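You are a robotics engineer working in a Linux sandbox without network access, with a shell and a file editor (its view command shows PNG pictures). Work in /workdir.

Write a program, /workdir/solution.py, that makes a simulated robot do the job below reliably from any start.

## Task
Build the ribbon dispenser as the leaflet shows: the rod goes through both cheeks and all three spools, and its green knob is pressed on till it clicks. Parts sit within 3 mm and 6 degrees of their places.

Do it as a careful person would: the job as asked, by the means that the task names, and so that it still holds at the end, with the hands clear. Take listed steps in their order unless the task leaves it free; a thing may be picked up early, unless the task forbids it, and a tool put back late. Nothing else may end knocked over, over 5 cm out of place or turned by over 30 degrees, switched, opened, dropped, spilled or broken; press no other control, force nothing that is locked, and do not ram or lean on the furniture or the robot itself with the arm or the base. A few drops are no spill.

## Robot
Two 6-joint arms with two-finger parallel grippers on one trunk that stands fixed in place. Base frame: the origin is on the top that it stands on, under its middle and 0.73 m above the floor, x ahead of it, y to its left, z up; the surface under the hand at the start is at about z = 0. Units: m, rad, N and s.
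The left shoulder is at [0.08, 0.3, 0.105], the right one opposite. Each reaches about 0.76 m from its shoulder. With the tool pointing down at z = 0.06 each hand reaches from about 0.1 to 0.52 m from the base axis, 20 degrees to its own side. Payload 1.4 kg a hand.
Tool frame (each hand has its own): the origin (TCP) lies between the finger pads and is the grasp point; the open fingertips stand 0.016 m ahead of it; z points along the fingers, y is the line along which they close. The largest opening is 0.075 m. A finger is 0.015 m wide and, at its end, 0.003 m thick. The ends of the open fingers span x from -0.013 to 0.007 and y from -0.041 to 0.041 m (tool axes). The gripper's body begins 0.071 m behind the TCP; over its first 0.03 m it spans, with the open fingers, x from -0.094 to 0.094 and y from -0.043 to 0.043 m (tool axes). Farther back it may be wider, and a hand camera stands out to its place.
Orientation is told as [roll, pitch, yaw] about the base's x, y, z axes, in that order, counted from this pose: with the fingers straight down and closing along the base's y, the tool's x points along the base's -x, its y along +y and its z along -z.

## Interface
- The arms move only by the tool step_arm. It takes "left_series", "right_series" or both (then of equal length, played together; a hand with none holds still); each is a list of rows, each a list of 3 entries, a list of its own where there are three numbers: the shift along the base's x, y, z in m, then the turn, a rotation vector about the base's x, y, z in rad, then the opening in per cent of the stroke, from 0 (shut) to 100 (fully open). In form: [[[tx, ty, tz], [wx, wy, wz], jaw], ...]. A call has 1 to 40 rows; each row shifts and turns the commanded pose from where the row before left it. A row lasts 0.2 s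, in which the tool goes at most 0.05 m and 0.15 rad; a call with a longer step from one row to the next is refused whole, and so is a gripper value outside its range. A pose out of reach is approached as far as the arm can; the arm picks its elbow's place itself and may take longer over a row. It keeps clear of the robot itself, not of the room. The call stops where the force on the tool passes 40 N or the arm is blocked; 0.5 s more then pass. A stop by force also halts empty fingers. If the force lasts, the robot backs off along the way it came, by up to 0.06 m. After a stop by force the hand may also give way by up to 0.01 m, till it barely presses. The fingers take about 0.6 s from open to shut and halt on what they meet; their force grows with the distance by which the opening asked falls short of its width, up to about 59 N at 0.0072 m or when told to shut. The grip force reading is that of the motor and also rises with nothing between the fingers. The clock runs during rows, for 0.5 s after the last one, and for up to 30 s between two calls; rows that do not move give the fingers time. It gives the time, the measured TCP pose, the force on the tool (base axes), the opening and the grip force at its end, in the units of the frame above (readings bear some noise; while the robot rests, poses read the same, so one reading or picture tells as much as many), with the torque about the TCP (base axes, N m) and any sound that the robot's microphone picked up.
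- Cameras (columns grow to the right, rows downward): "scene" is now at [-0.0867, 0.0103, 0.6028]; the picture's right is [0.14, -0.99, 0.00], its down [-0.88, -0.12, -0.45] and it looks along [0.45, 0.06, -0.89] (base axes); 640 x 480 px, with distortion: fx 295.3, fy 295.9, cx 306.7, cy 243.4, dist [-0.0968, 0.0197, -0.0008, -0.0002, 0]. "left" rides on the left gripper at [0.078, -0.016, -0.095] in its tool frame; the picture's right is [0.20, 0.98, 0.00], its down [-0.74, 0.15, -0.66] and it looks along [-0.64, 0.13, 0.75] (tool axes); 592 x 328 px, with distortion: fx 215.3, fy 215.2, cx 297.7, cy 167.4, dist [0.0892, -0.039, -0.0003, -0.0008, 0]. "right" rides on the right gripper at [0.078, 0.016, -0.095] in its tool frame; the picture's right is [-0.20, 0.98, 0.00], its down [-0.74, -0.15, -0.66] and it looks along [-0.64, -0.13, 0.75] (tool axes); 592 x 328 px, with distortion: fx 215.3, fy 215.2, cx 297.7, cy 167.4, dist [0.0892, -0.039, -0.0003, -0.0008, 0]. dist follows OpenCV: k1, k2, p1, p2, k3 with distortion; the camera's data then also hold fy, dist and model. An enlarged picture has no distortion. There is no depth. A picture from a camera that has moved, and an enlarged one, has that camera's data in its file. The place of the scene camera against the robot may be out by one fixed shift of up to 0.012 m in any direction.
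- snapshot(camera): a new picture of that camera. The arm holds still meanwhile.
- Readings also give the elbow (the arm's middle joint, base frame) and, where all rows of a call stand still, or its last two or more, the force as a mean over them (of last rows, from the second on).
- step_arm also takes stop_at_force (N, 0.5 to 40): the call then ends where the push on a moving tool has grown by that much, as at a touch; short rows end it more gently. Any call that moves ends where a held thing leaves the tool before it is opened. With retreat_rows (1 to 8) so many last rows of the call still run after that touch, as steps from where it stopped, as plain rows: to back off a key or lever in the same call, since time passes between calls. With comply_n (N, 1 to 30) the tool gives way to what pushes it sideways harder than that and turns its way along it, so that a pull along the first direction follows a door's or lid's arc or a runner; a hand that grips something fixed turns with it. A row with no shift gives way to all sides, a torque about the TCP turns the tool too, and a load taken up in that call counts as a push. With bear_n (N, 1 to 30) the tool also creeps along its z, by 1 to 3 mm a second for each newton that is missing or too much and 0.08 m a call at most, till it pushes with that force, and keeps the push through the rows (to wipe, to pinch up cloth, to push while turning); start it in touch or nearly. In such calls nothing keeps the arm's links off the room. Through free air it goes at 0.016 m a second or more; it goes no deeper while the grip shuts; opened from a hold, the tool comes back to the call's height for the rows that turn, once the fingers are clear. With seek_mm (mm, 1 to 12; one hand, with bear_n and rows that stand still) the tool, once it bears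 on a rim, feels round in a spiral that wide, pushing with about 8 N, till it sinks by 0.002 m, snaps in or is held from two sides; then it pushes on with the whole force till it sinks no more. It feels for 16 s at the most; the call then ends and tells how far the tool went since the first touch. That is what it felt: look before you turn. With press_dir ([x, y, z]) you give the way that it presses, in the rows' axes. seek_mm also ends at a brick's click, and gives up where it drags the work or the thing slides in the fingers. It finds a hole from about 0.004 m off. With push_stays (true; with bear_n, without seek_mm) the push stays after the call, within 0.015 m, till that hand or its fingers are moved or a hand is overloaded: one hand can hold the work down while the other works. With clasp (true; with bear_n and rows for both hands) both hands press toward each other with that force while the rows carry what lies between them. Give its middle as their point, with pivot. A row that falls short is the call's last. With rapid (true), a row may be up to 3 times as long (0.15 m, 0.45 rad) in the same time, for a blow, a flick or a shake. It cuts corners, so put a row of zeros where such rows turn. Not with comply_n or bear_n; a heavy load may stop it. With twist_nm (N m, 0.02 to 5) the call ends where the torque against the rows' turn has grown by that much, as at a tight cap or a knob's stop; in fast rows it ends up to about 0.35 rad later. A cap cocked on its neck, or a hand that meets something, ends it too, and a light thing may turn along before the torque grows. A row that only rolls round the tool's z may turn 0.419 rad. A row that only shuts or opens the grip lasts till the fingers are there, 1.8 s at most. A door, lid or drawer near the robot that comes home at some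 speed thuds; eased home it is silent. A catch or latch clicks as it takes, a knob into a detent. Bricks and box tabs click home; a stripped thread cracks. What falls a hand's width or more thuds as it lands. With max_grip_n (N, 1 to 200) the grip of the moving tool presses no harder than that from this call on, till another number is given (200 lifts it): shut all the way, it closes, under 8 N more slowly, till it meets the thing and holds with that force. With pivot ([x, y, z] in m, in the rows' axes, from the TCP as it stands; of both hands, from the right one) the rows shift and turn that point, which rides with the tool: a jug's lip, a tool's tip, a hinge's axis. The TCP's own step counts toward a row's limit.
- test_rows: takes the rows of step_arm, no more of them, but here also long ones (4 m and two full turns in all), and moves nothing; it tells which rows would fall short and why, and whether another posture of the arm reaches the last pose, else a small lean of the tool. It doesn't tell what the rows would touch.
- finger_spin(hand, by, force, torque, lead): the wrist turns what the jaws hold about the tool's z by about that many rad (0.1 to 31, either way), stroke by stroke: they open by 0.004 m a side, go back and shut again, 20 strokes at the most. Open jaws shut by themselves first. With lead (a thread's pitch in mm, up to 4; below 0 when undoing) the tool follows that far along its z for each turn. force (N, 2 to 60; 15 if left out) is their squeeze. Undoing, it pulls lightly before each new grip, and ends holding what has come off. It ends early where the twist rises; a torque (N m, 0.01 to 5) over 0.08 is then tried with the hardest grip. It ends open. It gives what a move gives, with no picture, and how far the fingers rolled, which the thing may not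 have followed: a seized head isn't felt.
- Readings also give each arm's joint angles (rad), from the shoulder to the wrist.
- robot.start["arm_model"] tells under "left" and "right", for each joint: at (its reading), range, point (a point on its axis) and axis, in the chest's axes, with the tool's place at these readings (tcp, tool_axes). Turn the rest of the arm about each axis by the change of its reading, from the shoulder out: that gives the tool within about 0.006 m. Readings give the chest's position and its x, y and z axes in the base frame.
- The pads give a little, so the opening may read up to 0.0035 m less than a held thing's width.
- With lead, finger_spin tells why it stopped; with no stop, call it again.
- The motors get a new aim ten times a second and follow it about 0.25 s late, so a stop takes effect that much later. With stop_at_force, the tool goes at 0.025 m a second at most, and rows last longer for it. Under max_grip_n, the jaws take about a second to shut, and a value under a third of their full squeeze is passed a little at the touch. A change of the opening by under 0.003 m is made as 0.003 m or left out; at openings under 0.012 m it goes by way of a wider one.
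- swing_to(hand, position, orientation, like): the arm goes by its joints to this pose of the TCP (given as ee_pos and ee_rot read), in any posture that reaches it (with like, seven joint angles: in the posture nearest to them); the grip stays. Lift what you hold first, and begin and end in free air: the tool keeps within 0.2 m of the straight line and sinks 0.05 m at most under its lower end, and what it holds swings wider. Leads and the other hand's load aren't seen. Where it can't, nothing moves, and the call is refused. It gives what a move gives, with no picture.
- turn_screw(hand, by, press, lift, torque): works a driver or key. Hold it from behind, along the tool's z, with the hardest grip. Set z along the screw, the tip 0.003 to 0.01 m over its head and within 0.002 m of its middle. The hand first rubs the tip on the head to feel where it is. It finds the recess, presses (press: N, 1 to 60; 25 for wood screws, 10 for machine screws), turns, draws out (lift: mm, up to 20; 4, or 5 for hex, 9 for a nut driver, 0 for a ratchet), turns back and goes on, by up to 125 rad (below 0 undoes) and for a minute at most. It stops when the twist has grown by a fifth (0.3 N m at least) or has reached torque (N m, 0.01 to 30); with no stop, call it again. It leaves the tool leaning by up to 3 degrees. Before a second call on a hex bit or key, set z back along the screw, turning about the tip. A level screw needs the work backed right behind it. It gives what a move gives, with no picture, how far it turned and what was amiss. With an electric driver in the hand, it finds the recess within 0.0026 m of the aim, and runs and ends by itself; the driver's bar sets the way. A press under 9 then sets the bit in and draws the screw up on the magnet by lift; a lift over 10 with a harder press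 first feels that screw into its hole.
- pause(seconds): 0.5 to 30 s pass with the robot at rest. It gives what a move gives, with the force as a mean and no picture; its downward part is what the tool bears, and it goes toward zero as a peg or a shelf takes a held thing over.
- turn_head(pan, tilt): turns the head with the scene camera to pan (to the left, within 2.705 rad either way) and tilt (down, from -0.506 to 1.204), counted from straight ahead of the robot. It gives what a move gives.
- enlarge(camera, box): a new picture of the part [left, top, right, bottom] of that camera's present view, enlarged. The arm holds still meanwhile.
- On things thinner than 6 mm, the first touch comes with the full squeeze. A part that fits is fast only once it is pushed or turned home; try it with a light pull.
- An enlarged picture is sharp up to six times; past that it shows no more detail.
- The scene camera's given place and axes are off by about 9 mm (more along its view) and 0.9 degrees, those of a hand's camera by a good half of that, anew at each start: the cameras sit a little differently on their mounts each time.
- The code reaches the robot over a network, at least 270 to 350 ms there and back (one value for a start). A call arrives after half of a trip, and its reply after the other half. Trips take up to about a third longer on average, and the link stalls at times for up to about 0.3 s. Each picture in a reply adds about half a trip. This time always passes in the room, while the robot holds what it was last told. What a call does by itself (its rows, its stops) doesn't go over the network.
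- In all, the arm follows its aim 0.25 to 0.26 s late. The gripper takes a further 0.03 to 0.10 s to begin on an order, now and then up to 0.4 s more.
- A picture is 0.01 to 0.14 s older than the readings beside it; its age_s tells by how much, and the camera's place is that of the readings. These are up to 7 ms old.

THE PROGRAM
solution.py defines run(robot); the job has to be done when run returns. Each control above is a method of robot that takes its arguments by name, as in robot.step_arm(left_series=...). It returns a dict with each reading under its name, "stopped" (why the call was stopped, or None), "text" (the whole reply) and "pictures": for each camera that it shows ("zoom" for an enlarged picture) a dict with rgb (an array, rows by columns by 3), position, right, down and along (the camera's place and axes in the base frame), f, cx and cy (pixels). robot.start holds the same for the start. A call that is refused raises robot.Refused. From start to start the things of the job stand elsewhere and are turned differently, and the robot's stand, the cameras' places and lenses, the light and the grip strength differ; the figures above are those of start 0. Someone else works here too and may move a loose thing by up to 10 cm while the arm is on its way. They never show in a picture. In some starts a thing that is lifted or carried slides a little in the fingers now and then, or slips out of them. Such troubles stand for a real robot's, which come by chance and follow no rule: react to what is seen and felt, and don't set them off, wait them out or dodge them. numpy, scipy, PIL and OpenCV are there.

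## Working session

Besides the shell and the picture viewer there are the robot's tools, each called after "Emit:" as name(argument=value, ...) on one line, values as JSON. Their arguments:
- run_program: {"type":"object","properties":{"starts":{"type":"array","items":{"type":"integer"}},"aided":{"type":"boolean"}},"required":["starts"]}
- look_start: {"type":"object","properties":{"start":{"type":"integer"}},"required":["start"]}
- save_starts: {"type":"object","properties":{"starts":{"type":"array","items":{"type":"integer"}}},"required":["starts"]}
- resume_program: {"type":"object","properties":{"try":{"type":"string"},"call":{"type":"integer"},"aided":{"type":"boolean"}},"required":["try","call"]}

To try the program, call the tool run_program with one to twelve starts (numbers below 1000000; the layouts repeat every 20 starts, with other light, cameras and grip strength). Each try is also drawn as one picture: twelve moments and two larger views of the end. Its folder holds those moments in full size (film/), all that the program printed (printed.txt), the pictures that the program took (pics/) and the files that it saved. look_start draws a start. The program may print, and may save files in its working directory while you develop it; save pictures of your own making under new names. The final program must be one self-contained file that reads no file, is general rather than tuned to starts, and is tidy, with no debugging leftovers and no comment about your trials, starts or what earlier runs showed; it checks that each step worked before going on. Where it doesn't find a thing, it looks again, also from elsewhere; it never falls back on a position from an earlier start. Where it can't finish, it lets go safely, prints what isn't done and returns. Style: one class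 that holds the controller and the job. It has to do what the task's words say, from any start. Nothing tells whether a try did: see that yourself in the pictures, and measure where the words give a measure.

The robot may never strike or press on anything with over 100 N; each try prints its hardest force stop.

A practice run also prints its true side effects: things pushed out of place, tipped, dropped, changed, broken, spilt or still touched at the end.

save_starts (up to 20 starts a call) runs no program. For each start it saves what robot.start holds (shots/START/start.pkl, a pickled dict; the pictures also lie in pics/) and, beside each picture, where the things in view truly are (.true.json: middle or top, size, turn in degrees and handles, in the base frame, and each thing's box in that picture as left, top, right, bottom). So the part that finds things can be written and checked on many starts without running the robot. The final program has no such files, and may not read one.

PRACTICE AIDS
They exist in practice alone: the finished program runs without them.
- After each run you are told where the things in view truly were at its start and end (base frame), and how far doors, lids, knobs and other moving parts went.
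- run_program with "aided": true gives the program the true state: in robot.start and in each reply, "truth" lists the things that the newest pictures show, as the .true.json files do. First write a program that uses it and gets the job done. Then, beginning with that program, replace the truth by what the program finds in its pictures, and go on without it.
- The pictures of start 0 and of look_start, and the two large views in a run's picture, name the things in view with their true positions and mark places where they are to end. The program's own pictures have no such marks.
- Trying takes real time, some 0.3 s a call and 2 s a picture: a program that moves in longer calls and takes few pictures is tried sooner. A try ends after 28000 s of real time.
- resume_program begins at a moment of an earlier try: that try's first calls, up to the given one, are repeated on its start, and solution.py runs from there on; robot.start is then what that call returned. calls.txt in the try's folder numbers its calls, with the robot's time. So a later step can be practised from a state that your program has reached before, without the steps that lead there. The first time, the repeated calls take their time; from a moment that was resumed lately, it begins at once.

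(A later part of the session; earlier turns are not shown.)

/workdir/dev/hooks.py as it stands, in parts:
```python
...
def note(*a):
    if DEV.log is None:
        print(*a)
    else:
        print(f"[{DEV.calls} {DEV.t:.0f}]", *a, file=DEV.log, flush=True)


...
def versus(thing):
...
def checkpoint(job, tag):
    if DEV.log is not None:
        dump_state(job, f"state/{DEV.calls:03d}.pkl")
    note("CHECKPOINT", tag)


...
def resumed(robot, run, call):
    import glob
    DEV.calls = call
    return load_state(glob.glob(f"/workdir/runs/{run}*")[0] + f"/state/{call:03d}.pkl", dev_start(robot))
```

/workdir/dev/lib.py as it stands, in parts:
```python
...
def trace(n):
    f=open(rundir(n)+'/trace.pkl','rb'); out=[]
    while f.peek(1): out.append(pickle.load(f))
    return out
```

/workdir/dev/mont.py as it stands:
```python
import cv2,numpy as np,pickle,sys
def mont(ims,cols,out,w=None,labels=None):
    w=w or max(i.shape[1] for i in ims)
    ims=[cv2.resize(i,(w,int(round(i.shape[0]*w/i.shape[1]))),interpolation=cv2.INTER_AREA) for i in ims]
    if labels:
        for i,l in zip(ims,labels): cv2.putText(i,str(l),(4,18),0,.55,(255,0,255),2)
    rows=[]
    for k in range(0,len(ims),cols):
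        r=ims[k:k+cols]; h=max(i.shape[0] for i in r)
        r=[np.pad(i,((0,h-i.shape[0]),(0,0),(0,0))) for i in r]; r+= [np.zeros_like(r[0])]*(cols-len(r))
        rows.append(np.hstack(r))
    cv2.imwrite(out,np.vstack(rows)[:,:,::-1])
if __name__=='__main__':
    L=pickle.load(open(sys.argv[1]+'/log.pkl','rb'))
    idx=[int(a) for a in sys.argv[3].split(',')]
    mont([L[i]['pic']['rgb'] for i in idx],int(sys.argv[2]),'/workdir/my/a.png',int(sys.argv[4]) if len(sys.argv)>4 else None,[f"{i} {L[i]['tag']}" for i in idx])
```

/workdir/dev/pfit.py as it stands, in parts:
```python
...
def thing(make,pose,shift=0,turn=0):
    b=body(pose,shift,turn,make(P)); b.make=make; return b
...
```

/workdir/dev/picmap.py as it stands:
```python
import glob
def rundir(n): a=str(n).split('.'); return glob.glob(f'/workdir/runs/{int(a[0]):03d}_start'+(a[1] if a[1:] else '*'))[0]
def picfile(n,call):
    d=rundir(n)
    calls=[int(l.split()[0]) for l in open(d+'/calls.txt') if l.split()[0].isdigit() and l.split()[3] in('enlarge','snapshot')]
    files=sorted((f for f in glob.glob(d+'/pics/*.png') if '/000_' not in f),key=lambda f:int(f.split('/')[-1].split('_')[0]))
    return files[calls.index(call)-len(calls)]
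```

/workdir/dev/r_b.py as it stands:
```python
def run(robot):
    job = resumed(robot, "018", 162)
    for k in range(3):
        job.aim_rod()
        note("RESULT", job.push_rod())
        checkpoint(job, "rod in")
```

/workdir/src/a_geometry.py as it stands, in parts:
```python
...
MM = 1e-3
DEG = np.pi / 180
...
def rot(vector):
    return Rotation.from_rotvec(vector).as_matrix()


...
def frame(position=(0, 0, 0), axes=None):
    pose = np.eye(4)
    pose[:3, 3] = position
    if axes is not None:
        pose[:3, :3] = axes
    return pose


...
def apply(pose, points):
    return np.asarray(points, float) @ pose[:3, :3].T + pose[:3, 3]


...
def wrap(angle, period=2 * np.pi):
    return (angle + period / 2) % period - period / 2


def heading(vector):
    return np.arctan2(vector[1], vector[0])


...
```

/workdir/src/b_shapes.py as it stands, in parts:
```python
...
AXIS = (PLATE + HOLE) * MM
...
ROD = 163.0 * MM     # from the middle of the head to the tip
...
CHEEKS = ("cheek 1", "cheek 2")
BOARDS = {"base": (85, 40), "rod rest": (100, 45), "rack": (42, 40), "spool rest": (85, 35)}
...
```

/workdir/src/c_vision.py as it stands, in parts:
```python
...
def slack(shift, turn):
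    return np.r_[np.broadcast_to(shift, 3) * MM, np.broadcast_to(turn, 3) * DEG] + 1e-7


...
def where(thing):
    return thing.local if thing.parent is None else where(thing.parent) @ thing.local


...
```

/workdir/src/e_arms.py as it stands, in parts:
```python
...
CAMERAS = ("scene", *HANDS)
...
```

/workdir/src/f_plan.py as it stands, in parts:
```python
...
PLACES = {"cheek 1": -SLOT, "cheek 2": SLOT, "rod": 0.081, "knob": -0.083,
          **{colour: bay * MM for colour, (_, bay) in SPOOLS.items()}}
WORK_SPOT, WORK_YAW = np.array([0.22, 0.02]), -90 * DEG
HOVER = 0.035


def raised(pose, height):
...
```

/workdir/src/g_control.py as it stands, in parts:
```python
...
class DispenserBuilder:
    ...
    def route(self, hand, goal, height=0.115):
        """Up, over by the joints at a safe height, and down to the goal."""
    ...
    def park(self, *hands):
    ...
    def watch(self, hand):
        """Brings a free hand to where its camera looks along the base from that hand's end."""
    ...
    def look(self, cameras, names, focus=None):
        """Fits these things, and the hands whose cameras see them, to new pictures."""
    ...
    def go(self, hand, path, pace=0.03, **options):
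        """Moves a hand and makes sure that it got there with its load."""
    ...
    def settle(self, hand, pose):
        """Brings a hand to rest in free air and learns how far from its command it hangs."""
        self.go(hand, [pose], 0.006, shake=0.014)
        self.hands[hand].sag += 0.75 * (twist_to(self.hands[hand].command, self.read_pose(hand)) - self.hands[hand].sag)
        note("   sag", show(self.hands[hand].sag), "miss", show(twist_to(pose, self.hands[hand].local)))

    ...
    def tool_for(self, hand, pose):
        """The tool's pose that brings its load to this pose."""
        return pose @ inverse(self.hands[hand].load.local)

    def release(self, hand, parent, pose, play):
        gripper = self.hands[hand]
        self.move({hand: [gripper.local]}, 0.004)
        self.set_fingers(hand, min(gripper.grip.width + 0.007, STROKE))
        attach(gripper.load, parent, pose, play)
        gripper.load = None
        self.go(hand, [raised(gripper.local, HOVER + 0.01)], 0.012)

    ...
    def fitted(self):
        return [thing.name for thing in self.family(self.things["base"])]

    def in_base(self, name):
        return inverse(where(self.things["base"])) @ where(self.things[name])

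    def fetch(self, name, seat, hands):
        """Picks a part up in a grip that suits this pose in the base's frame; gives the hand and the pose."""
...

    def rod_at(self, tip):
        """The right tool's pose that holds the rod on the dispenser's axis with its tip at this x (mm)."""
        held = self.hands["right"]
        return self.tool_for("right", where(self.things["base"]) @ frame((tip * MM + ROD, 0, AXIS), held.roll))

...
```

```bash
cd /workdir && cat dev/hooks.py dev/build.py dev/r_a.py dev/r_b.py dev/l.sh dev/v.py dev/lib.py dev/t11.py dev/t12.py; ls runs | tail -20
```

```text
# ================================================================ development hooks
import pickle as _pickle, time as _time, os as _os
np.set_printoptions(precision=2, suppress=True, linewidth=220)
DEV = SimpleNamespace(log=None, calls=0, t=0.0, truth={}, job=None, quiet=False)
TRUE_NAMES = {"dispenser base": "base", "dispenser rod": "rod", "end knob": "knob", "red ribbon spool": "red",
              "yellow ribbon spool": "yellow", "blue ribbon spool": "blue", "slotted rack": "rack"}


def note(*a):
    if DEV.log is None:
        print(*a)
    else:
        print(f"[{DEV.calls} {DEV.t:.0f}]", *a, file=DEV.log, flush=True)


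def show(tw):
    return "(%.1f %.1f %.1f | %.1f %.1f %.1f)" % (*(tw[:3] / MM), *(tw[3:] / DEG))


def draw(view, things, scene, s=1):
    im = cv2.resize(view.rgb, None, fx=s, fy=s, interpolation=cv2.INTER_CUBIC)
    for t in things:
        e = visible_edges(view, [t], scene, 3, 1500)
        if not len(e.points):
            continue
        off, cl = find_edges(view, e, 2.5)
        for p, o, c in zip(e.pixels, off, cl):
            q = ((p + .5) * s - .5) * 16
            cv2.circle(im, (int(q[0]), int(q[1])), 12, (0, 255, 255) if abs(o) < 1.3 and c > .2 else (255, 0, 255), -1, cv2.LINE_AA, 4)
    return im


class Spy:
    def __init__(s, robot):
        s._r, s.start, s.Refused = robot, robot.start, robot.Refused
        s._truth(robot.start)

    def _truth(s, r):
        if r.get("truth"):
            d = {}
            for t in r["truth"]:
                d.setdefault(TRUE_NAMES.get(t["name"], t["name"]), []).append(dict(t, call=DEV.calls))
            DEV.truth.update(d)

    def __getattr__(s, name):
        def call(**k):
            r = getattr(s._r, name)(**k)
            DEV.calls += 1
            DEV.t = r.get("t", DEV.t)
            s._truth(r)
            with open("trace.pkl", "ab") as f:
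                _pickle.dump((DEV.calls, name, k, {a: b for a, b in r.items() if a != "pictures"}), f)
            for p in r.get("pictures", {}).values():
                p["call"] = DEV.calls
            if name == "step_arm":
                opts = {a: b for a, b in k.items() if "series" not in a}
                hands = [h for h in HANDS if h + "_series" in k]
                extra = [l for l in r["text"].split("\n") if l.strip() and l.split(":")[0] not in r]
                extra += [f"{a}: {b}" for a, b in r.items() if not a.startswith(("left", "right", "chest", "head", "t", "pictures", "stopped"))]
                note("  step", len(k[hands[0] + "_series"]), opts or "", *["%s %s F%s g%.1f/%.0f" % (h[0], np.array(r[h + "_ee_pos"]) * 1e3, np.array(r[h + "_ft_force"]), r[h + "_finger_gap"] * 1e3, r[h + "_grasp_force"]) for h in hands],
                     "STOP " + r["stopped"] if r["stopped"] else "", *extra)
            return r
        return call


_make_view, _refine = make_view, refine


def make_view(picture, camera):
    v = _make_view(picture, camera)
    v.call = picture.get("call", 0)
    return v


MIDDLE = {"rod": (-76, 0, 0), "base": (0, 0, 17.5), "rod rest": (0, 0, 12), "spool rest": (0, 0, 9), "rack": (0, 0, 7.5), "cheek 1": (0, 0, -8.5), "cheek 2": (0, 0, -8.5)}


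def versus(thing):
    ts = DEV.truth.get("dispenser cheek" if thing.name in CHEEKS else thing.name)
    if not ts or DEV.calls - ts[0]["call"] > 3:
        return ""
    p = apply(where(thing), np.array(MIDDLE.get(thing.name, (0, 0, 0))) * MM)
    t = min(ts, key=lambda t: np.linalg.norm(p - t["centre"]))
    return "err(%.1f %.1f %.1f y%.1f)" % (*((p - t["centre"]) / MM), wrap(heading(where(thing)[:3, 0]) / DEG - t["yaw"], 360 if thing.name == "base" else 180))


def refine(views, things, scene, *a, **k):
    _refine(views, things, scene, *a, **k)
    if DEV.quiet or k.get("free"):
        return
    note("  fit", [f"{v.camera.name}{v.call}" for v in views], *["%s:%s/%d %s" % (t.name, ",".join("%.2f" % (a / max(b, 1)) for a, b in t.seen_by.values()), t.count, versus(t)) for t in things])
    if DEV.log is not None:
        for v in views:
            cv2.imwrite(f"fit/{v.call:03d}.jpg", draw(v, things, scene)[:, :, ::-1], [cv2.IMWRITE_JPEG_QUALITY, 88])


def dump_state(job, path, extra=None):
    names = {id(v): k for k, v in job.shapes.items() if isinstance(k, str)}
    with open(path, "wb") as f:
        p = _pickle.Pickler(f); p.persistent_id = lambda o: names.get(id(o))
        p.dump(dict({k: v for k, v in job.__dict__.items() if k not in ("robot", "shapes")}, extra=extra))


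def load_state(path, robot=None):
    job = DispenserBuilder.__new__(DispenserBuilder)
    if not hasattr(DEV, "shapes"):
        DEV.shapes = all_shapes()
    job.shapes, job.robot = dict(DEV.shapes), robot
    u = _pickle.Unpickler(open(path, "rb")); u.persistent_load = job.shapes.get
    job.__dict__.update(u.load())
    return job


def checkpoint(job, tag):
    if DEV.log is not None:
        dump_state(job, f"state/{DEV.calls:03d}.pkl")
    note("CHECKPOINT", tag)


_look = DispenserBuilder.look


def _logged_look(self, *a, **k):
    if DEV.log is not None:
        dump_state(self, f"state/look{DEV.calls + 1:03d}.pkl", (a, k))
    return _look(self, *a, **k)


DispenserBuilder.look = _logged_look


def dev_start(robot):
    DEV.log = open("log.txt", "w")
    _os.makedirs("fit", exist_ok=True); _os.makedirs("state", exist_ok=True)
    return Spy(robot)


def resumed(robot, run, call):
    import glob
    DEV.calls = call
    return load_state(glob.glob(f"/workdir/runs/{run}*")[0] + f"/state/{call:03d}.pkl", dev_start(robot))
"""build.py [tail.py]: development build (with hooks); build.py final: the clean file."""
import glob,sys,re
src=''.join(open(f).read() for f in sorted(glob.glob('/workdir/src/*.py')))
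if sys.argv[1:]==['final']:
    src=re.sub(r'(?m)^ *(note|checkpoint)\(.*\n','',src)
else:
    src+=open('/workdir/dev/hooks.py').read()+'\n\n'+open(sys.argv[1]).read()
compile(src,'s','exec'); open('/workdir/solution.py','w').write(src); print(src.count('\n'),'lines')
def run(robot):
    job = DispenserBuilder(dev_start(robot))
    job.calibrate()
    job.survey()
    job.place_base()
    for name in (*CHEEKS, *SPOOLS):
        checkpoint(job, name)
        job.fit_part(name, PLACES[name])
    checkpoint(job, "rod")
    job.thread_rod()
def run(robot):
    job = resumed(robot, "018", 162)
    for k in range(3):
        job.aim_rod()
        note("RESULT", job.push_rod())
        checkpoint(job, "rod in")
#!/bin/bash
# l.sh [dir-glob] [egrep pattern] [width]
d=$(ls -d /workdir/runs/${1:-*}* | tail -1); grep -E "${2:-.}" $d/log.txt | cut -c1-${3:-200}; grep -A30 Traceback $d/printed.txt | tail -8
"""v.py cols width run:call,call run:call ... ; prefix call with p for the raw picture"""
import sys,glob,cv2
sys.path.insert(0,'/workdir/dev')
from mont import mont
from picmap import *
ims=[];lab=[]
for a in sys.argv[3:]:
    r,cs=a.split(':'); d=rundir(r)
    for c in cs.split(','):
        f=(glob.glob(f'{d}/fit/{int(c):03d}.jpg') if c[0]!='p' else []) or [picfile(r,int(c.lstrip("p")))]
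        if f: ims.append(cv2.imread(f[0])[:,:,::-1].copy()); lab.append(f'{r}:{c}')
mont(ims,int(sys.argv[1]),'/workdir/my/a.png',int(sys.argv[2]),lab)
import pickle,sys,time,glob,json,os
sys.path.insert(0,'/workdir/dev')
exec(compile(''.join(open(f).read() for f in sorted(glob.glob('/workdir/src/*.py')))+open('/workdir/dev/hooks.py').read(),'all','exec'))
from mont import mont
from picmap import rundir,picfile
def pic(n,call):
    f=picfile(n,call)
    return dict(json.load(open(f[:-3]+'json')),rgb=cv2.imread(f)[:,:,::-1].copy(),call=call)
class Replay:
    def __init__(s,n,call): s.n,s.call=n,call
    def enlarge(s,camera,box=None):
        s.call+=1; p=pic(s.n,s.call-1); return dict(pictures={'zoom':p,camera:p})
    snapshot=enlarge
def state(n,call,kind='look'): return load_state(f'{rundir(n)}/state/{kind}{call:03d}.pkl',Replay(n,call+(kind=='')))
def trace(n):
    f=open(rundir(n)+'/trace.pkl','rb'); out=[]
    while f.peek(1): out.append(pickle.load(f))
    return out
from lib import *
run,h,c0,c1=sys.argv[1],sys.argv[2],int(sys.argv[3]),int(sys.argv[4])
j=state(run,c0); cmd=j.hands[h].command
for c,name,k,r in trace(run):
    if c<c0 or c>c1 or name!='step_arm': continue
    for row in k.get(h+'_series',[]): cmd=nudge(cmd,np.r_[row[0],row[1]])
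    j.reading=r; print(c,show(twist_to(cmd,j.read_pose(h))),r[h+'_ft_force'],r[h+'_moment'],[l for l in r['text'].split('\n') if not l.startswith(('left_','right_','chest','head','t:')) and 'joints allow' not in l])
from lib import *
import cProfile,pstats
j=state(18,168); a,k=j.extra
pr=cProfile.Profile(); pr.enable(); j.look(*a,**k); pr.disable()
pstats.Stats(pr).sort_stats('tottime').print_stats(7)
004_start3
005_start4
006_start14
007_start12
007_start13
008_start12
009_start12
010_start13
010_start32
010_start8
011_start32
011_start8
012_start32
013_start32
014_start32
015_start32
016_start32
017_start32
018_start32
019_start32
```

View /workdir/start0/pics/000_scene.png

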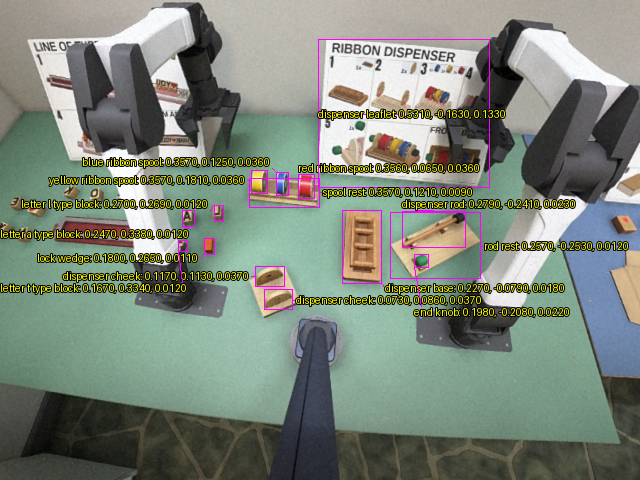

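```bash
cd /workdir && dev/l.sh 019 '.' 330 | head -70
```

```text
[163 373]   step 8  r [ 220.5 -237.8   43.5] F[ 1.9 -1.9  0.5] g22.7/51 
[163 373]    sag (-0.6 0.1 0.1 | 0.0 0.0 -0.1) miss (-0.7 0.8 -0.5 | -0.2 -0.0 0.2)
[166 373]    lock base [1179, 1151, 1114]
[166 373]    lock left hand [561, 516, 514]
[166 373]    lock right hand [119, 117]
[166 373]    lock rod [278, 275]
[166 373]   fit ['scene164', 'left165', 'right166'] base:0.88,0.71,0.80/372 err(-0.6 0.1 -0.5 y-0.1) cheek 1:0.98,0.80,0.00/263 err(-1.4 0.1 0.4 y0.1) cheek 2:0.94,0.72,0.93/190 err(-0.6 0.2 -0.1 y-0.1) red:0.54,0.69,1.00/235 err(-1.6 0.5 0.4 y89.7) yellow:0.63,0.76,0.78/350 err(-0.6 0.7 0.6 y11.0) blue:0.88,0.68,0.74/354 err(-0
[166 373]    hand left (-3.4 -2.7 -0.1 | 0.2 -1.1 0.2) error (-0.4 4.3 -3.1 | 1.2 2.7 -2.7) [0.209, -0.279, 2.084, 1.255, 1.143, -1.534]
[166 373]    hand right (-0.2 -2.0 -2.9 | 0.1 0.1 -0.3) error (-2.9 1.2 4.6 | 4.0 3.8 -2.8) [0.099, -0.469, 2.513, 1.004, 1.044, -1.506]
[166 373] TIP [91.04  2.53 -0.63] [-1.26 -0.76] [219.39  21.14]
[167 380]   step 8  r [ 223.4 -222.5   47. ] F[0.4 0.6 0.4] g22.7/51 
[167 380]    sag (0.2 0.3 0.1 | -0.0 -0.1 -0.1) miss (1.1 0.2 -0.1 | -0.1 -0.2 -0.0)
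[170 380]    lock base [1031, 1021]
[170 380]    lock left hand [555, 518, 514]
[170 380]    lock right hand [146, 141]
[170 380]    lock rod [270, 268]
[170 380]   fit ['scene168', 'left169', 'right170'] base:0.87,0.74,0.69/360 err(-0.7 0.1 -0.5 y-0.1) cheek 1:0.97,0.79,0.00/260 err(-1.6 0.1 0.3 y0.1) cheek 2:0.87,0.69,0.91/183 err(-0.8 0.3 -0.0 y-0.1) red:0.50,0.67,0.86/241 err(-1.8 0.4 0.3 y89.7) yellow:0.54,0.72,0.62/271 err(-0.9 0.7 0.4 y11.0) blue:0.77,0.68,0.64/329 err(-0
[170 380]    hand left (-0.5 -0.0 -0.0 | -0.0 -0.2 0.1) error (-0.9 4.3 -3.2 | 1.2 2.5 -2.7) [0.209, -0.279, 2.084, 1.255, 1.143, -1.534]
[170 380]    hand right (-1.2 0.6 0.5 | -0.1 0.0 0.1) error (-4.7 0.7 4.3 | 3.5 4.2 -2.4) [0.204, -0.475, 2.501, 0.96, 1.065, -1.408]
[170 380] TIP [76.17 -0.3  -0.14] [0.1  0.18] [219.34  21.12]
[171 386]   step 12  r [ 223.1 -205.7   46.7] F[0.  0.5 0.2] g22.7/51 
[174 386]    lock base [1021, 983]
[174 386]    lock left hand [543, 542]
[174 386]    lock right hand [136, 128, 126]
[174 386]    lock rod [243, 188, 186]
[174 386]   fit ['scene172', 'left173', 'right174'] base:0.89,0.73,0.69/365 err(-0.6 0.2 -0.5 y-0.1) cheek 1:0.95,0.81,0.00/259 err(-1.5 0.1 0.4 y0.1) cheek 2:0.77,0.61,0.87/203 err(0.3 -0.3 -1.9 y-0.3) red:0.52,0.72,0.87/244 err(-1.7 0.5 0.3 y89.8) yellow:0.56,0.76,0.85/317 err(-0.6 0.8 0.4 y-83.0) blue:0.75,0.69,0.59/318 err(-
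[174 386]    hand left (-0.0 0.0 0.5 | 0.2 0.1 0.1) error (-1.0 4.3 -2.7 | 1.4 2.6 -2.6) [0.209, -0.279, 2.084, 1.255, 1.143, -1.534]
[174 386]    hand right (0.6 -1.3 -3.0 | 0.8 1.8 0.1) error (-4.4 -1.5 0.8 | 3.8 6.4 -2.1) [0.298, -0.478, 2.51, 0.897, 1.073, -1.293]
[174 386] TIP [61.67 -1.21 -0.6 ] [ 0.36 -0.97] [219.41  21.19]
[175 394]   step 14  r [ 222.  -181.3   51.8] F[-0.4  0.  -0.3] g22.7/51 
[178 394]    lock base [1028, 995]
[178 394]    lock left hand [543, 539]
[178 394]    lock right hand [124, 123]
[178 394]    lock rod [191, 190]
[178 394]   fit ['scene176', 'left177', 'right178'] base:0.90,0.72,0.74/370 err(-0.6 0.1 -0.5 y-0.2) cheek 1:0.96,0.80,0.00/259 err(-1.4 0.0 0.3 y0.1) cheek 2:0.89,0.59,0.92/215 err(0.1 -0.9 -2.8 y-1.1) red:0.55,0.70,0.80/248 err(-1.6 0.4 0.2 y89.7) yellow:0.55,0.71,0.90/303 err(-0.6 0.7 0.3 y-29.8) blue:0.75,0.68,0.48/310 err(-
[178 394]    hand left (0.5 -0.2 -0.3 | -0.1 0.1 -0.1) error (-0.4 4.2 -2.9 | 1.4 2.7 -2.7) [0.209, -0.279, 2.084, 1.255, 1.143, -1.534]
[178 394]    hand right (-0.5 0.4 0.1 | 0.6 0.7 -0.5) error (-5.5 -3.6 -1.4 | 3.3 7.6 -1.8) [0.466, -0.515, 2.519, 0.805, 1.143, -1.098]
[178 394] TIP [39.81 -0.15 -2.11] [-0.68  0.61] [219.41  21.14]
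[179 401]   step 17  r [ 222.5 -151.    53.5] F[ 1.   0.4 -1.2] g22.7/51 
[182 401]    lock base [830, 814]
[182 401]    lock left hand [524, 517]
[182 401]    lock right hand [130, 128, 121]
[182 401]    lock rod [158, 152]
[182 401]   fit ['scene180', 'left181', 'right182'] base:0.87,0.70,0.84/356 err(-0.6 0.2 -0.5 y-0.1) cheek 1:0.94,0.80,0.00/256 err(-1.5 0.1 0.3 y0.1) cheek 2:0.83,0.70,0.91/174 err(1.2 -0.3 -3.0 y-0.1) red:0.55,0.77,0.33/243 err(-1.6 0.5 -0.1 y89.7) yellow:0.25,0.52,0.81/149 err(-1.1 -1.3 -0.3 y-5.7) blue:0.67,0.58,0.58/272 err
[182 401]    hand left (-0.6 -1.0 0.9 | 0.5 0.1 0.2) error (-1.0 3.1 -2.1 | 1.8 2.8 -2.5) [0.209, -0.279, 2.084, 1.255, 1.143, -1.534]
[182 401]    hand right (-0.5 0.5 -0.2 | 0.8 1.8 -0.3) error (-5.6 -5.8 -4.0 | 2.8 9.7 -1.6) [0.614, -0.483, 2.51, 0.695, 1.194, -0.941]
[182 401] TIP [12.1   0.12 -3.96] [-0.77  1.01] [219.43  21.24]
[183 409]   step 19  r [ 220.8 -114.    55.3] F[ 0.9 -3.5 -0.7] g22.7/51 
[186 409]    lock base [948, 939]
[186 409]    lock left hand [351, 338]
[186 409]    lock right hand [134, 119, 76]
[186 409]    lock rod [102, 92, 91, 91, 88]
[186 409]   fit ['scene184', 'left185', 'right186'] base:0.83,0.36,0.50/294 err(-0.8 0.2 -0.5 y-0.3) cheek 1:0.96,0.69,0.00/199 err(-1.5 0.1 -0.1 y-0.0) cheek 2:0.76,0.49,0.81/150 err(2.8 -0.4 -4.0 y-0.2) red:0.12,0.23,0.28/65 err(-0.6 -2.5 -0.2 y7.6) yellow:0.81,0.46,0.49/295 err(1.9 0.8 -2.0 y-88.4) blue:0.91,0.64,0.73/353 err
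[186 409]    hand left (-2.1 0.2 2.0 | 1.0 0.4 1.3) error (-3.2 3.3 -0.0 | 2.8 3.3 -1.2) [0.209, -0.279, 2.084, 1.255, 1.143, -1.534]
[186 409]    hand right (0.3 0.6 1.6 | 0.6 2.9 -0.2) error (-3.7 -8.5 -6.2 | 1.6 12.7 -1.1) [0.78, -0.429, 2.492, 0.569, 1.274, -0.78]
[186 409] TIP [-20.95  -0.25  -5.05] [-0.63  0.45] [219.18  22.22]
[187 418]   step 17  r [ 219.2 -112.5   58.2] F[-0.1 -2.3  0.6] g22.7/51 
[190 418]    lock base [935, 924]
[190 418]    lock left hand [349, 314, 305]
[190 418]    lock right hand [137, 129, 127]
[190 418]    lock rod [100, 93, 93, 89, 78]
[190 418]   fit ['scene188', 'left189', 'right190'] base:0.83,0.35,0.46/290 err(-1.0 0.3 -0.5 y-0.4) cheek 1:0.92,0.79,0.00/253 err(-1.5 0.2 0.0 y-0.1) cheek 2:0.78,0.38,0.76/155 err(3.4 -0.5 -5.9 y-0.4) red:0.12,0.24,0.68/79 err(-0.5 -2.5 -0.5 y1.6) yellow:0.79,0.32,0.88/282 err(3.7 -0.1 -4.2 y-89.5) blue:0.86,0.58,0.83/342 err
[190 418]    hand left (-1.8 -1.2 2.2 | 0.6 -0.8 0.2) error (-4.9 2.1 2.2 | 3.4 2.4 -1.0) [0.209, -0.279, 2.084, 1.255, 1.143, -1.534]
[190 418]    hand right (1.4 0.8 -1.5 | 1.0 2.0 -0.3) error (-2.3 -8.2 -9.6 | 1.9 14.6 -1.0) [0.827, -0.463, 2.508, 0.552, 1.333, -0.754]
[190 418] TIP [-20.29   0.21  -7.15] [-0.58  0.83] [218.96  23.25]
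[191 426]   step 17  r [ 217.1 -110.4   61.1] F[ 0.3 -0.8 -0.3] g22.7/51 
[194 426]    lock base [854, 848]
[194 426]    lock left hand [303, 299]
[194 426]    lock right hand [138, 136]
[194 426]    lock rod [94, 80, 66, 65, 65]
```

```bash
cd /workdir && ls runs/019_start32 runs/019_start32/fit | head -60; python3 dev/v.py 3 1500 019:168,169,170,176,177,178
```

```text
runs/019_start32:
calls.txt
film
film.png
fit
log.txt
pics
printed.txt
solution.py
state
trace.pkl

runs/019_start32/fit:
164.jpg
165.jpg
166.jpg
168.jpg
169.jpg
170.jpg
172.jpg
173.jpg
174.jpg
176.jpg
177.jpg
178.jpg
180.jpg
181.jpg
182.jpg
184.jpg
185.jpg
186.jpg
188.jpg
189.jpg
190.jpg
192.jpg
193.jpg
194.jpg
196.jpg
197.jpg
198.jpg
200.jpg
201.jpg
202.jpg
204.jpg
205.jpg
206.jpg
208.jpg
209.jpg
210.jpg
212.jpg
213.jpg
214.jpg
216.jpg
217.jpg
218.jpg
```

View /workdir/my/a.png

```text
read_image /workdir/my/a.png failed: ret.returncode=1, ret.stderr=b'convert: the picture is 4500x2250 pixels; each side may be at most 4096\n'
```

```bash
cd /workdir && python3 dev/v.py 3 600 019:168,169,170,176,177,178
```

```text
(no output)
```

View /workdir/my/a.png

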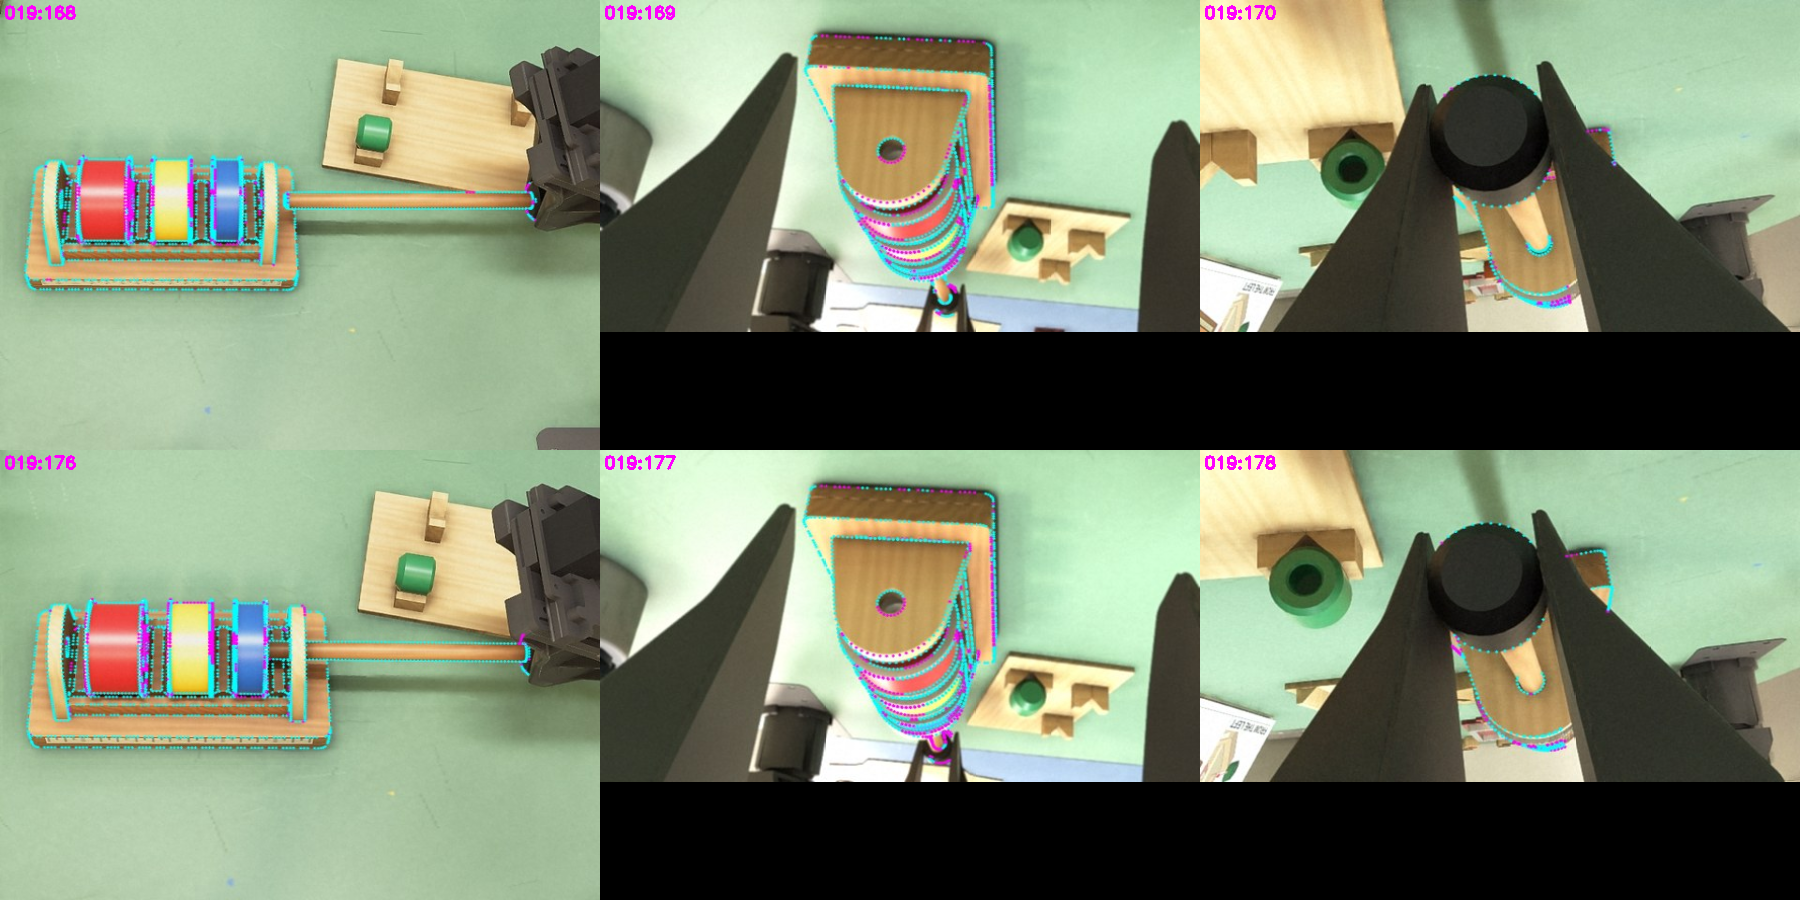

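```bash
cd /workdir && grep " fit " runs/019_start32/log.txt | sed 's/.*\(\[.scene[0-9]*\).*rod:/\1 rod:/' | head -8; grep " fit " runs/018_start32/log.txt | grep "rod:" | sed 's/\(.[0-9]* [0-9]*.\).*rod:/\1 rod:/' | cut -c1-120| head -12; cd dev; OMP_NUM_THREADS=1 python3 -c "
from lib import *
for c,name,k,r in trace('019'):
    if c in (164,168,172,176):
        for t in r['truth']:
            if 'rod' in t['name'] and 'rest' not in t['name'] or 'cheek' in t['name']: print(c,t)
"
```

```text
['scene164 rod:0.88,0.59,0.92/290 err(-1.3 0.1 0.8 y42.6)
['scene168 rod:0.89,0.68,0.94/307 err(-1.0 0.9 0.7 y-88.0)
['scene172 rod:0.93,0.38,0.93/239 err(-0.5 -0.5 -2.5 y22.3)
['scene176 rod:0.91,0.15,0.93/197 err(0.9 -0.7 -3.6 y89.2)
['scene180 rod:0.81,0.39,0.94/164 err(1.2 -0.8 -4.8 y85.1)
['scene184 rod:0.71,0.47,0.06/105 err(2.6 -0.8 -7.8 y71.1)
['scene188 rod:0.62,0.44,0.05/101 err(4.8 -1.4 -11.3 y78.0)
['scene192 rod:0.49,0.52,0.09/96 err(6.5 -5.0 -14.7 y79.2)
[155 352] rod:0.81,0.91/436 err(-0.4 -0.3 0.1 y-4.0) knob:0.58,0.76/165 err(-0.8 -0.4 -0.1 y-7.2)
[157 357] rod:0.65/53 err(-0.2 0.8 -0.5 y-4.0) knob:0.20/2 err(-0.8 -0.6 -0.0 y-7.0)
[166 373] rod:0.87,0.23,0.44/257 err(-1.6 0.6 0.9 y56.9)
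[170 388] rod:0.83,0.62,0.91/283 err(-1.1 1.0 -0.1 y43.4)
[174 401] rod:0.92,0.68,0.93/327 err(-1.5 0.7 0.7 y-24.7)
[178 416] rod:0.89,0.65,0.94/282 err(-0.6 0.6 0.7 y-55.8)
[183 433] rod:0.33,0.25,0.95/141 err(0.4 -2.5 -4.4 y-24.8)
[187 456] rod:0.21,0.21,0.60/54 err(-8.9 -11.0 -6.4 y-60.2)
[191 475] rod:0.23,0.00,0.45/46 err(-12.1 -30.4 -0.6 y64.6)
164 {'name': 'dispenser cheek', 'centre': [0.22, -0.045, 0.04], 'size': [0.008, 0.06, 0.064], 'yaw': 90.0, 'tilt': 0, 'foot_top_z': [0.008, 0.072]}
164 {'name': 'dispenser cheek', 'centre': [0.221, 0.087, 0.04], 'size': [0.008, 0.06, 0.064], 'yaw': 90.0, 'tilt': 0, 'foot_top_z': [0.008, 0.072]}
164 {'name': 'dispenser rod', 'centre': [0.221, -0.157, 0.046], 'size': [0.024, 0.024, 0.174], 'yaw': -134.0, 'tilt': 89, 'foot_top_z': [0.033, 0.059]}
168 {'name': 'dispenser cheek', 'centre': [0.22, -0.045, 0.04], 'size': [0.008, 0.06, 0.064], 'yaw': 90.0, 'tilt': 0, 'foot_top_z': [0.008, 0.072]}
168 {'name': 'dispenser cheek', 'centre': [0.221, 0.087, 0.04], 'size': [0.008, 0.06, 0.064], 'yaw': 90.0, 'tilt': 0, 'foot_top_z': [0.008, 0.072]}
168 {'name': 'dispenser rod', 'centre': [0.22, -0.143, 0.048], 'size': [0.024, 0.024, 0.174], 'yaw': 178.0, 'tilt': 90, 'foot_top_z': [0.036, 0.06]}
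172 {'name': 'dispenser cheek', 'centre': [0.219, -0.044, 0.042], 'size': [0.008, 0.06, 0.064], 'yaw': 90.0, 'tilt': 4, 'foot_top_z': [0.008, 0.075]}
172 {'name': 'dispenser cheek', 'centre': [0.221, 0.087, 0.04], 'size': [0.008, 0.06, 0.064], 'yaw': 90.0, 'tilt': 0, 'foot_top_z': [0.008, 0.072]}
172 {'name': 'dispenser rod', 'centre': [0.219, -0.127, 0.049], 'size': [0.024, 0.024, 0.174], 'yaw': -112.0, 'tilt': 89, 'foot_top_z': [0.035, 0.062]}
176 {'name': 'dispenser cheek', 'centre': [0.219, -0.044, 0.043], 'size': [0.008, 0.06, 0.064], 'yaw': 90.0, 'tilt': 4, 'foot_top_z': [0.009, 0.076]}
176 {'name': 'dispenser cheek', 'centre': [0.221, 0.087, 0.04], 'size': [0.008, 0.06, 0.064], 'yaw': 90.0, 'tilt': 0, 'foot_top_z': [0.008, 0.072]}
176 {'name': 'dispenser rod', 'centre': [0.217, -0.105, 0.051], 'size': [0.024, 0.024, 0.174], 'yaw': -180.0, 'tilt': 90, 'foot_top_z': [0.038, 0.063]}
```

```bash
cd /workdir && python3 - <<'E'
s=open('src/g_control.py').read()
i=s.index('    def rod_at(self, tip):')
s=s[:i]+'''    def rod_at(self, tip, aside=(0, 0), lower=0.0):
        """The right tool's pose that holds the rod on the dispenser's axis, its tip at this x and swung aside (mm)."""
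        swing = rot(np.cross(-X, [0, *aside]) * MM / ROD)
        place = frame((tip * MM + ROD, 0, AXIS - lower * MM), swing @ self.hands["right"].roll)
        return self.tool_for("right", where(self.things["base"]) @ place)

    def rod_tip(self, cameras):
        """Looks where the rod's tip is: along the dispenser's axis and off it (mm)."""
        self.look(cameras, [*self.fitted(), "rod"])
        note("TIP", apply(self.in_base("rod"), -ROD * X) / MM - [0, 0, AXIS / MM], self.in_base("rod")[1:3, 0] / DEG, self.things["base"].local[:2, 3] / MM)
        return (apply(self.in_base("rod"), -ROD * X) - AXIS * Z) / MM

    def aim_rod(self):
        for tip in (88, 77, 76, 76, 76):
            self.settle("right", self.rod_at(tip))
            if np.linalg.norm(self.rod_tip(CAMERAS)[1:]) < 1.2 and tip < 80:
                break

    def push_rod(self):
        """Slides the rod in hole by hole, trying round any hole that it misses; tells whether it went all the way."""
        aside = np.zeros(2)
        for before, behind in ((76, 62), (54, 40), (23, 10), (-14, -27), (-57, -57), (-57, -69), (-76, -82)):
            for trial in aside + PECKS:
                lower = 0.7 if before > 70 else 1.5
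                self.go("right", [self.rod_at(tip, trial, lower) for tip in (before, behind)], 0.003, shake=0.006)
                if self.rod_tip(["scene"])[0] < behind + 3.5:
                    aside = trial
                    break
            else:
                return False
        return True

    def thread_rod(self):
        _, seat = self.fetch("rod", frame((0.088 + ROD, 0, AXIS)), ["right"])
        self.hands["right"].roll = seat[:3, :3]
        self.go("right", self.route("right", self.rod_at(100), 0.09))
        self.watch("left")
        checkpoint(self, "rod held")
        self.aim_rod()
        self.push_rod()
'''
open('src/g_control.py','w').write(s)
s=open('src/f_plan.py').read()
s=s.replace("HOVER = 0.035\n","HOVER = 0.035\nPECKS = np.array([(0, 0), (1, -2.5), (-1, 2.5), (-2.8, -1), (2.8, 1), (1, -5.5), (-1, 5.5)])\n")
open('src/f_plan.py','w').write(s)
s=open('dev/hooks.py').read()
s=s.replace('''    return "err(%.1f %.1f %.1f y%.1f)" % (*((p - t["centre"]) / MM), wrap(heading(where(thing)[:3, 0]) / DEG - t["yaw"], 360 if thing.name == "base" else 180))''',
'''    extra = " y%.1f" % wrap(heading(where(thing)[:3, 0]) / DEG - t["yaw"], 360 if thing.name == "base" else 90) if thing.name in (*BOARDS, *CHEEKS) else ""
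    return "(%.1f %.1f %.1f%s%s)" % (*((p - t["centre"]) / MM), extra, " t%d" % t["tilt"] if t["tilt"] % 90 else "")''')
s=s.replace('''"%s:%s/%d %s" % (t.name, ",".join("%.2f" % (a / max(b, 1)) for a, b in t.seen_by.values()), t.count, versus(t))''','''"%s:%s%s" % (t.name.replace("cheek ", "c"), ",".join("%d" % (100 * a / b) if b > 9 else "-" for a, b in t.seen_by.values()), versus(t))''')
open('dev/hooks.py','w').write(s)
open('dev/r_b.py','w').write('''def run(robot):
    job = resumed(robot, "018", 162)
    job.aim_rod()
    note("RESULT", job.push_rod())
    checkpoint(job, "rod in")
    base = job.things["base"]
    job.release("right", base, where(base) @ frame((PLACES["rod"], 0, AXIS - 0.8 * MM)), slack((4, 0.5, 0.5), (0, 0.3, 0.3)))
    job.park("right")
    job.look(["scene", "left"], job.fitted())
    checkpoint(job, "rod free")
''')
E
python3 dev/build.py dev/r_b.py
```

```text
1420 lines
```

Emit:
resume_program(try="018_start32", call=162, aided=true)

```text
start 32: the program ran to its end; ended at 429 s after 28 calls; force stops 0; side effects: none; picture: runs/020_start32/film.png
truly, at the start (base frame, m): dispenser base middle [0.254, 0.055, 0.018], turned 64.0 degrees; red ribbon spool middle [0.395, 0.176, 0.036], turned 86.0 degrees; yellow ribbon spool middle [0.404, 0.291, 0.036], turned 86.0 degrees; blue ribbon spool middle [0.4, 0.236, 0.036], turned 86.0 degrees; dispenser cheek middle [0.261, 0.217, 0.037], turned 26.0 degrees; dispenser cheek middle [0.308, 0.239, 0.037], turned 26.0 degrees; dispenser rod middle [0.318, -0.201, 0.023], turned -97.0 degrees; end knob middle [0.284, -0.12, 0.022], turned 86.0 degrees; spool rest middle [0.399, 0.232, 0.009], turned -94.0 degrees; letter l type block middle [0.386, 0.414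, 0.012], turned -84.0 degrees; slotted rack middle [0.285, 0.228, 0.008], turned -64.0 degrees; lock wedge middle [0.296, 0.424, 0.011], turned -86.0 degrees; rod rest middle [0.294, -0.193, 0.012], turned -101.0 degrees; letter a type block middle [0.373, 0.486, 0.012], turned -80.0 degrees; letter t type block middle [0.293, 0.495, 0.012], turned -105.0 degrees; dispenser leaflet middle [0.588, 0.099, 0.133], turned -99.0 degrees
truly, at the end (base frame, m): dispenser base middle [0.22, 0.021, 0.018], turned -90.0 degrees; red ribbon spool middle [0.221, 0.055, 0.048], turned 1.0 degrees; yellow ribbon spool middle [0.22, 0.015, 0.048], turned 180.0 degrees; blue ribbon spool middle [0.22, -0.019, 0.048], turned 0.0 degrees; dispenser cheek middle [0.22, -0.045, 0.04], turned 90.0 degrees; dispenser cheek middle [0.22, 0.087, 0.04], turned 90.0 degrees; dispenser rod middle [0.22, 0.011, 0.048], turned -1.0 degrees; end knob middle [0.284, -0.12, 0.022], turned 77.0 degrees; slotted rack middle [0.285, 0.228, 0.008], turned -64.0 degrees; spool rest middle [0.399, 0.232, 0.009], turned -94.0 degrees; lock wedge middle [0.296, 0.424, 0.011], turned -86.0 degrees; letter l type block middle [0.386, 0.414, 0.012], turned -84.0 degrees; rod rest middle [0.294, -0.193, 0.012], turned -101.0 degrees; letter t type block middle [0.293, 0.495, 0.012], turned -105.0 degrees; letter a type block middle [0.373, 0.486, 0.012], turned -80.0 degrees; dispenser leaflet middle [0.588, 0.099, 0.133], turned -99.0 degrees
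```

```bash
cd /workdir && dev/l.sh 020 'step|fit|TIP|RES|CHECK|hand right' 300 | tail -n +10
```

```text
[172 386]   fit ['scene172'] base:88(-0.6 0.1 -0.5 y-0.1) c1:94(-1.4 0.1 0.1 y0.2) c2:90(-0.7 0.3 0.1 y-0.2) red:49(-1.9 0.5 0.4) yellow:53(-1.0 0.7 0.4) blue:79(-0.9 -0.2 0.5) rod:92(-2.3 1.9 2.1)
[172 386]    hand right (-2.2 1.2 3.9 | -0.3 0.0 -0.5) error (-7.1 0.6 7.8 | 3.0 4.4 -2.8) [0.29, -0.473, 2.506, 0.904, 1.073, -1.307]
[172 386] TIP [61.26 -0.9  -0.1 ] [-0.37  1.04] [219.44  21.12]
[173 391]   step 13  r [ 225.6 -185.1   43.3] F[ 0.9 -0.7 -0.7] g22.7/51 
[174 391]   fit ['scene174'] base:87(-0.6 0.1 -0.5 y-0.1) c1:92(-1.4 0.1 0.1 y0.2) c2:94(-0.7 0.4 -0.9 y-0.1 t1) red:54(-1.9 0.4 0.4) yellow:56(-1.1 0.7 0.4) blue:67(-1.0 -0.3 0.4) rod:92(-1.7 0.9 1.7 t88)
[174 391]    hand right (-0.3 0.2 0.5 | 0.1 0.0 0.1) error (-7.4 -0.4 7.7 | 2.6 4.8 -2.4) [0.393, -0.456, 2.522, 0.803, 1.077, -1.192]
[174 391] TIP [41.2  -1.31  0.3 ] [ 0.29 -0.79] [219.41  21.08]
[175 396]   step 17  r [ 226.3 -152.4   45.7] F[1.  0.  0.1] g22.7/51 
[176 396]   fit ['scene176'] base:88(-0.7 0.1 -0.5 y-0.1) c1:95(-1.5 0.1 0.1 y0.1) c2:99(-0.8 0.2 0.1 y-0.2) red:62(-2.0 0.4 0.4) yellow:48(-1.1 0.8 0.4) blue:69(-1.1 -0.3 0.4) rod:89(-0.1 -0.0 -2.3 t88)
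[176 396]    hand right (0.4 -0.2 -0.8 | 0.0 -0.0 0.0) error (-6.8 -2.7 5.6 | 1.8 5.1 -2.0) [0.562, -0.422, 2.503, 0.693, 1.136, -1.0]
[176 396] TIP [12.08  0.9  -3.35] [-0.08 -0.35] [219.35  21.08]
[177 402]   step 20  r [ 225.4 -113.4   50.1] F[ 0.3 -0.7 -0.5] g22.7/51 
[178 402]   fit ['scene178'] base:89(-0.6 0.1 -0.5 y-0.2) c1:96(-1.4 0.1 0.0 y0.1) c2:91(-0.9 -0.9 -0.9 y-1.3 t2) red:73(-1.0 0.3 0.3) yellow:88(-1.1 0.7 0.4) blue:96(-1.1 -0.3 0.4) rod:81(0.4 0.0 -3.3 t89)
[178 402]    hand right (-0.1 0.0 0.1 | 0.1 0.0 0.2) error (-6.0 -4.7 4.3 | 1.1 5.2 -1.5) [0.73, -0.344, 2.447, 0.599, 1.208, -0.826]
[178 402] TIP [-23.89   0.02  -2.68] [ 0.17 -0.13] [219.36  21.11]
[179 408]   step 17  r [225.3 -80.2  52.5] F[ 0.4 -0.5  0.6] g22.7/51 
[180 408]   fit ['scene180'] base:89(-0.7 0.1 -0.5 y-0.2) c1:92(-1.4 0.1 0.0 y0.1) c2:81(-1.0 -0.8 -0.9 y-1.2 t2) red:71(-2.0 0.5 0.3) yellow:88(-1.2 0.6 0.4) blue:97(-1.2 -0.3 0.4) rod:69(-0.3 1.8 -2.7 t89)
[180 408]    hand right (-0.9 -0.4 1.1 | 0.2 0.0 0.2) error (-5.8 -6.4 4.5 | 0.8 5.3 -1.2) [0.84, -0.26, 2.386, 0.536, 1.26, -0.712]
[180 408] TIP [-56.75   0.33  -2.33] [0.05 0.05] [219.35  21.07]
[181 412]   step 11  r [224.4 -70.5  53.1] F[ 0.2 -0.9 -0.1] g22.7/51 
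[182 412]   fit ['scene182'] base:88(-0.7 0.1 -0.5 y-0.2) c1:32(-1.5 -1.4 0.1 y-0.1 t4) c2:63(-0.8 -0.5 -0.9 y-0.8 t2) red:67(-2.0 0.5 0.4) yellow:92(-1.2 0.6 0.4) blue:97(-1.2 -0.4 0.5) rod:65(-0.1 1.4 -2.6)
[182 412]    hand right (-0.2 0.1 0.3 | 0.1 0.0 0.1) error (-5.6 -6.7 4.6 | 0.7 5.3 -1.0) [0.871, -0.229, 2.361, 0.524, 1.276, -0.679]
[182 412] TIP [-66.29  -0.32  -2.97] [-0.02  0.53] [219.33  21.11]
[183 417]   step 11  r [225.1 -57.5  52.5] F[-0.1  0.  -0.1] g22.7/51 
[184 417]   fit ['scene184'] base:91(-0.7 0.1 -0.5 y-0.1) c1:93(-1.5 0.2 0.0 y0.0) c2:92(-0.7 0.2 0.2 y-0.1) red:70(-2.1 0.5 0.4) yellow:92(-1.2 0.7 0.4) blue:86(-1.1 -0.3 0.5) rod:53(0.3 2.7 -3.1)
[184 417]    hand right (0.1 -0.1 -0.3 | 0.1 -0.0 0.1) error (-5.0 -7.1 4.0 | 0.6 5.3 -0.9) [0.902, -0.19, 2.337, 0.497, 1.292, -0.644]
[184 417] TIP [-79.65   1.26  -3.73] [-0.18  0.01] [219.35  21.08]
[184 417] RESULT True
[184 417] CHECKPOINT rod in
[185 420]   step 1  r [225.1 -57.9  52.4] F[1.6 0.7 1.2] g22.7/51 
[186 421]   step 1  r [225.  -58.2  52.3] F[-0.4  0.3  0.3] g30.8/0 
[187 422]   step 4  r [224.7 -59.1  94.4] F[ 0.1 -0.3 -1.4] g30.8/0 
[188 428]   step 24  r [ 214.  -415.8  124.3] F[ 0.4  0.5 -0.9] g30.8/0 
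[190 428]   fit ['scene189', 'left190'] base:92,78(-0.7 0.1 -0.5 y-0.1) rod:78,84(-1.2 0.1 -0.5) c1:98,86(-0.8 0.2 0.3 y0.1) c2:96,67(-1.0 0.2 0.1 y-0.3) red:64,74(-1.7 0.6 0.2) yellow:86,73(-0.7 0.6 0.5) blue:91,86(-1.0 -0.0 0.1)
[190 428] CHECKPOINT rod free
```

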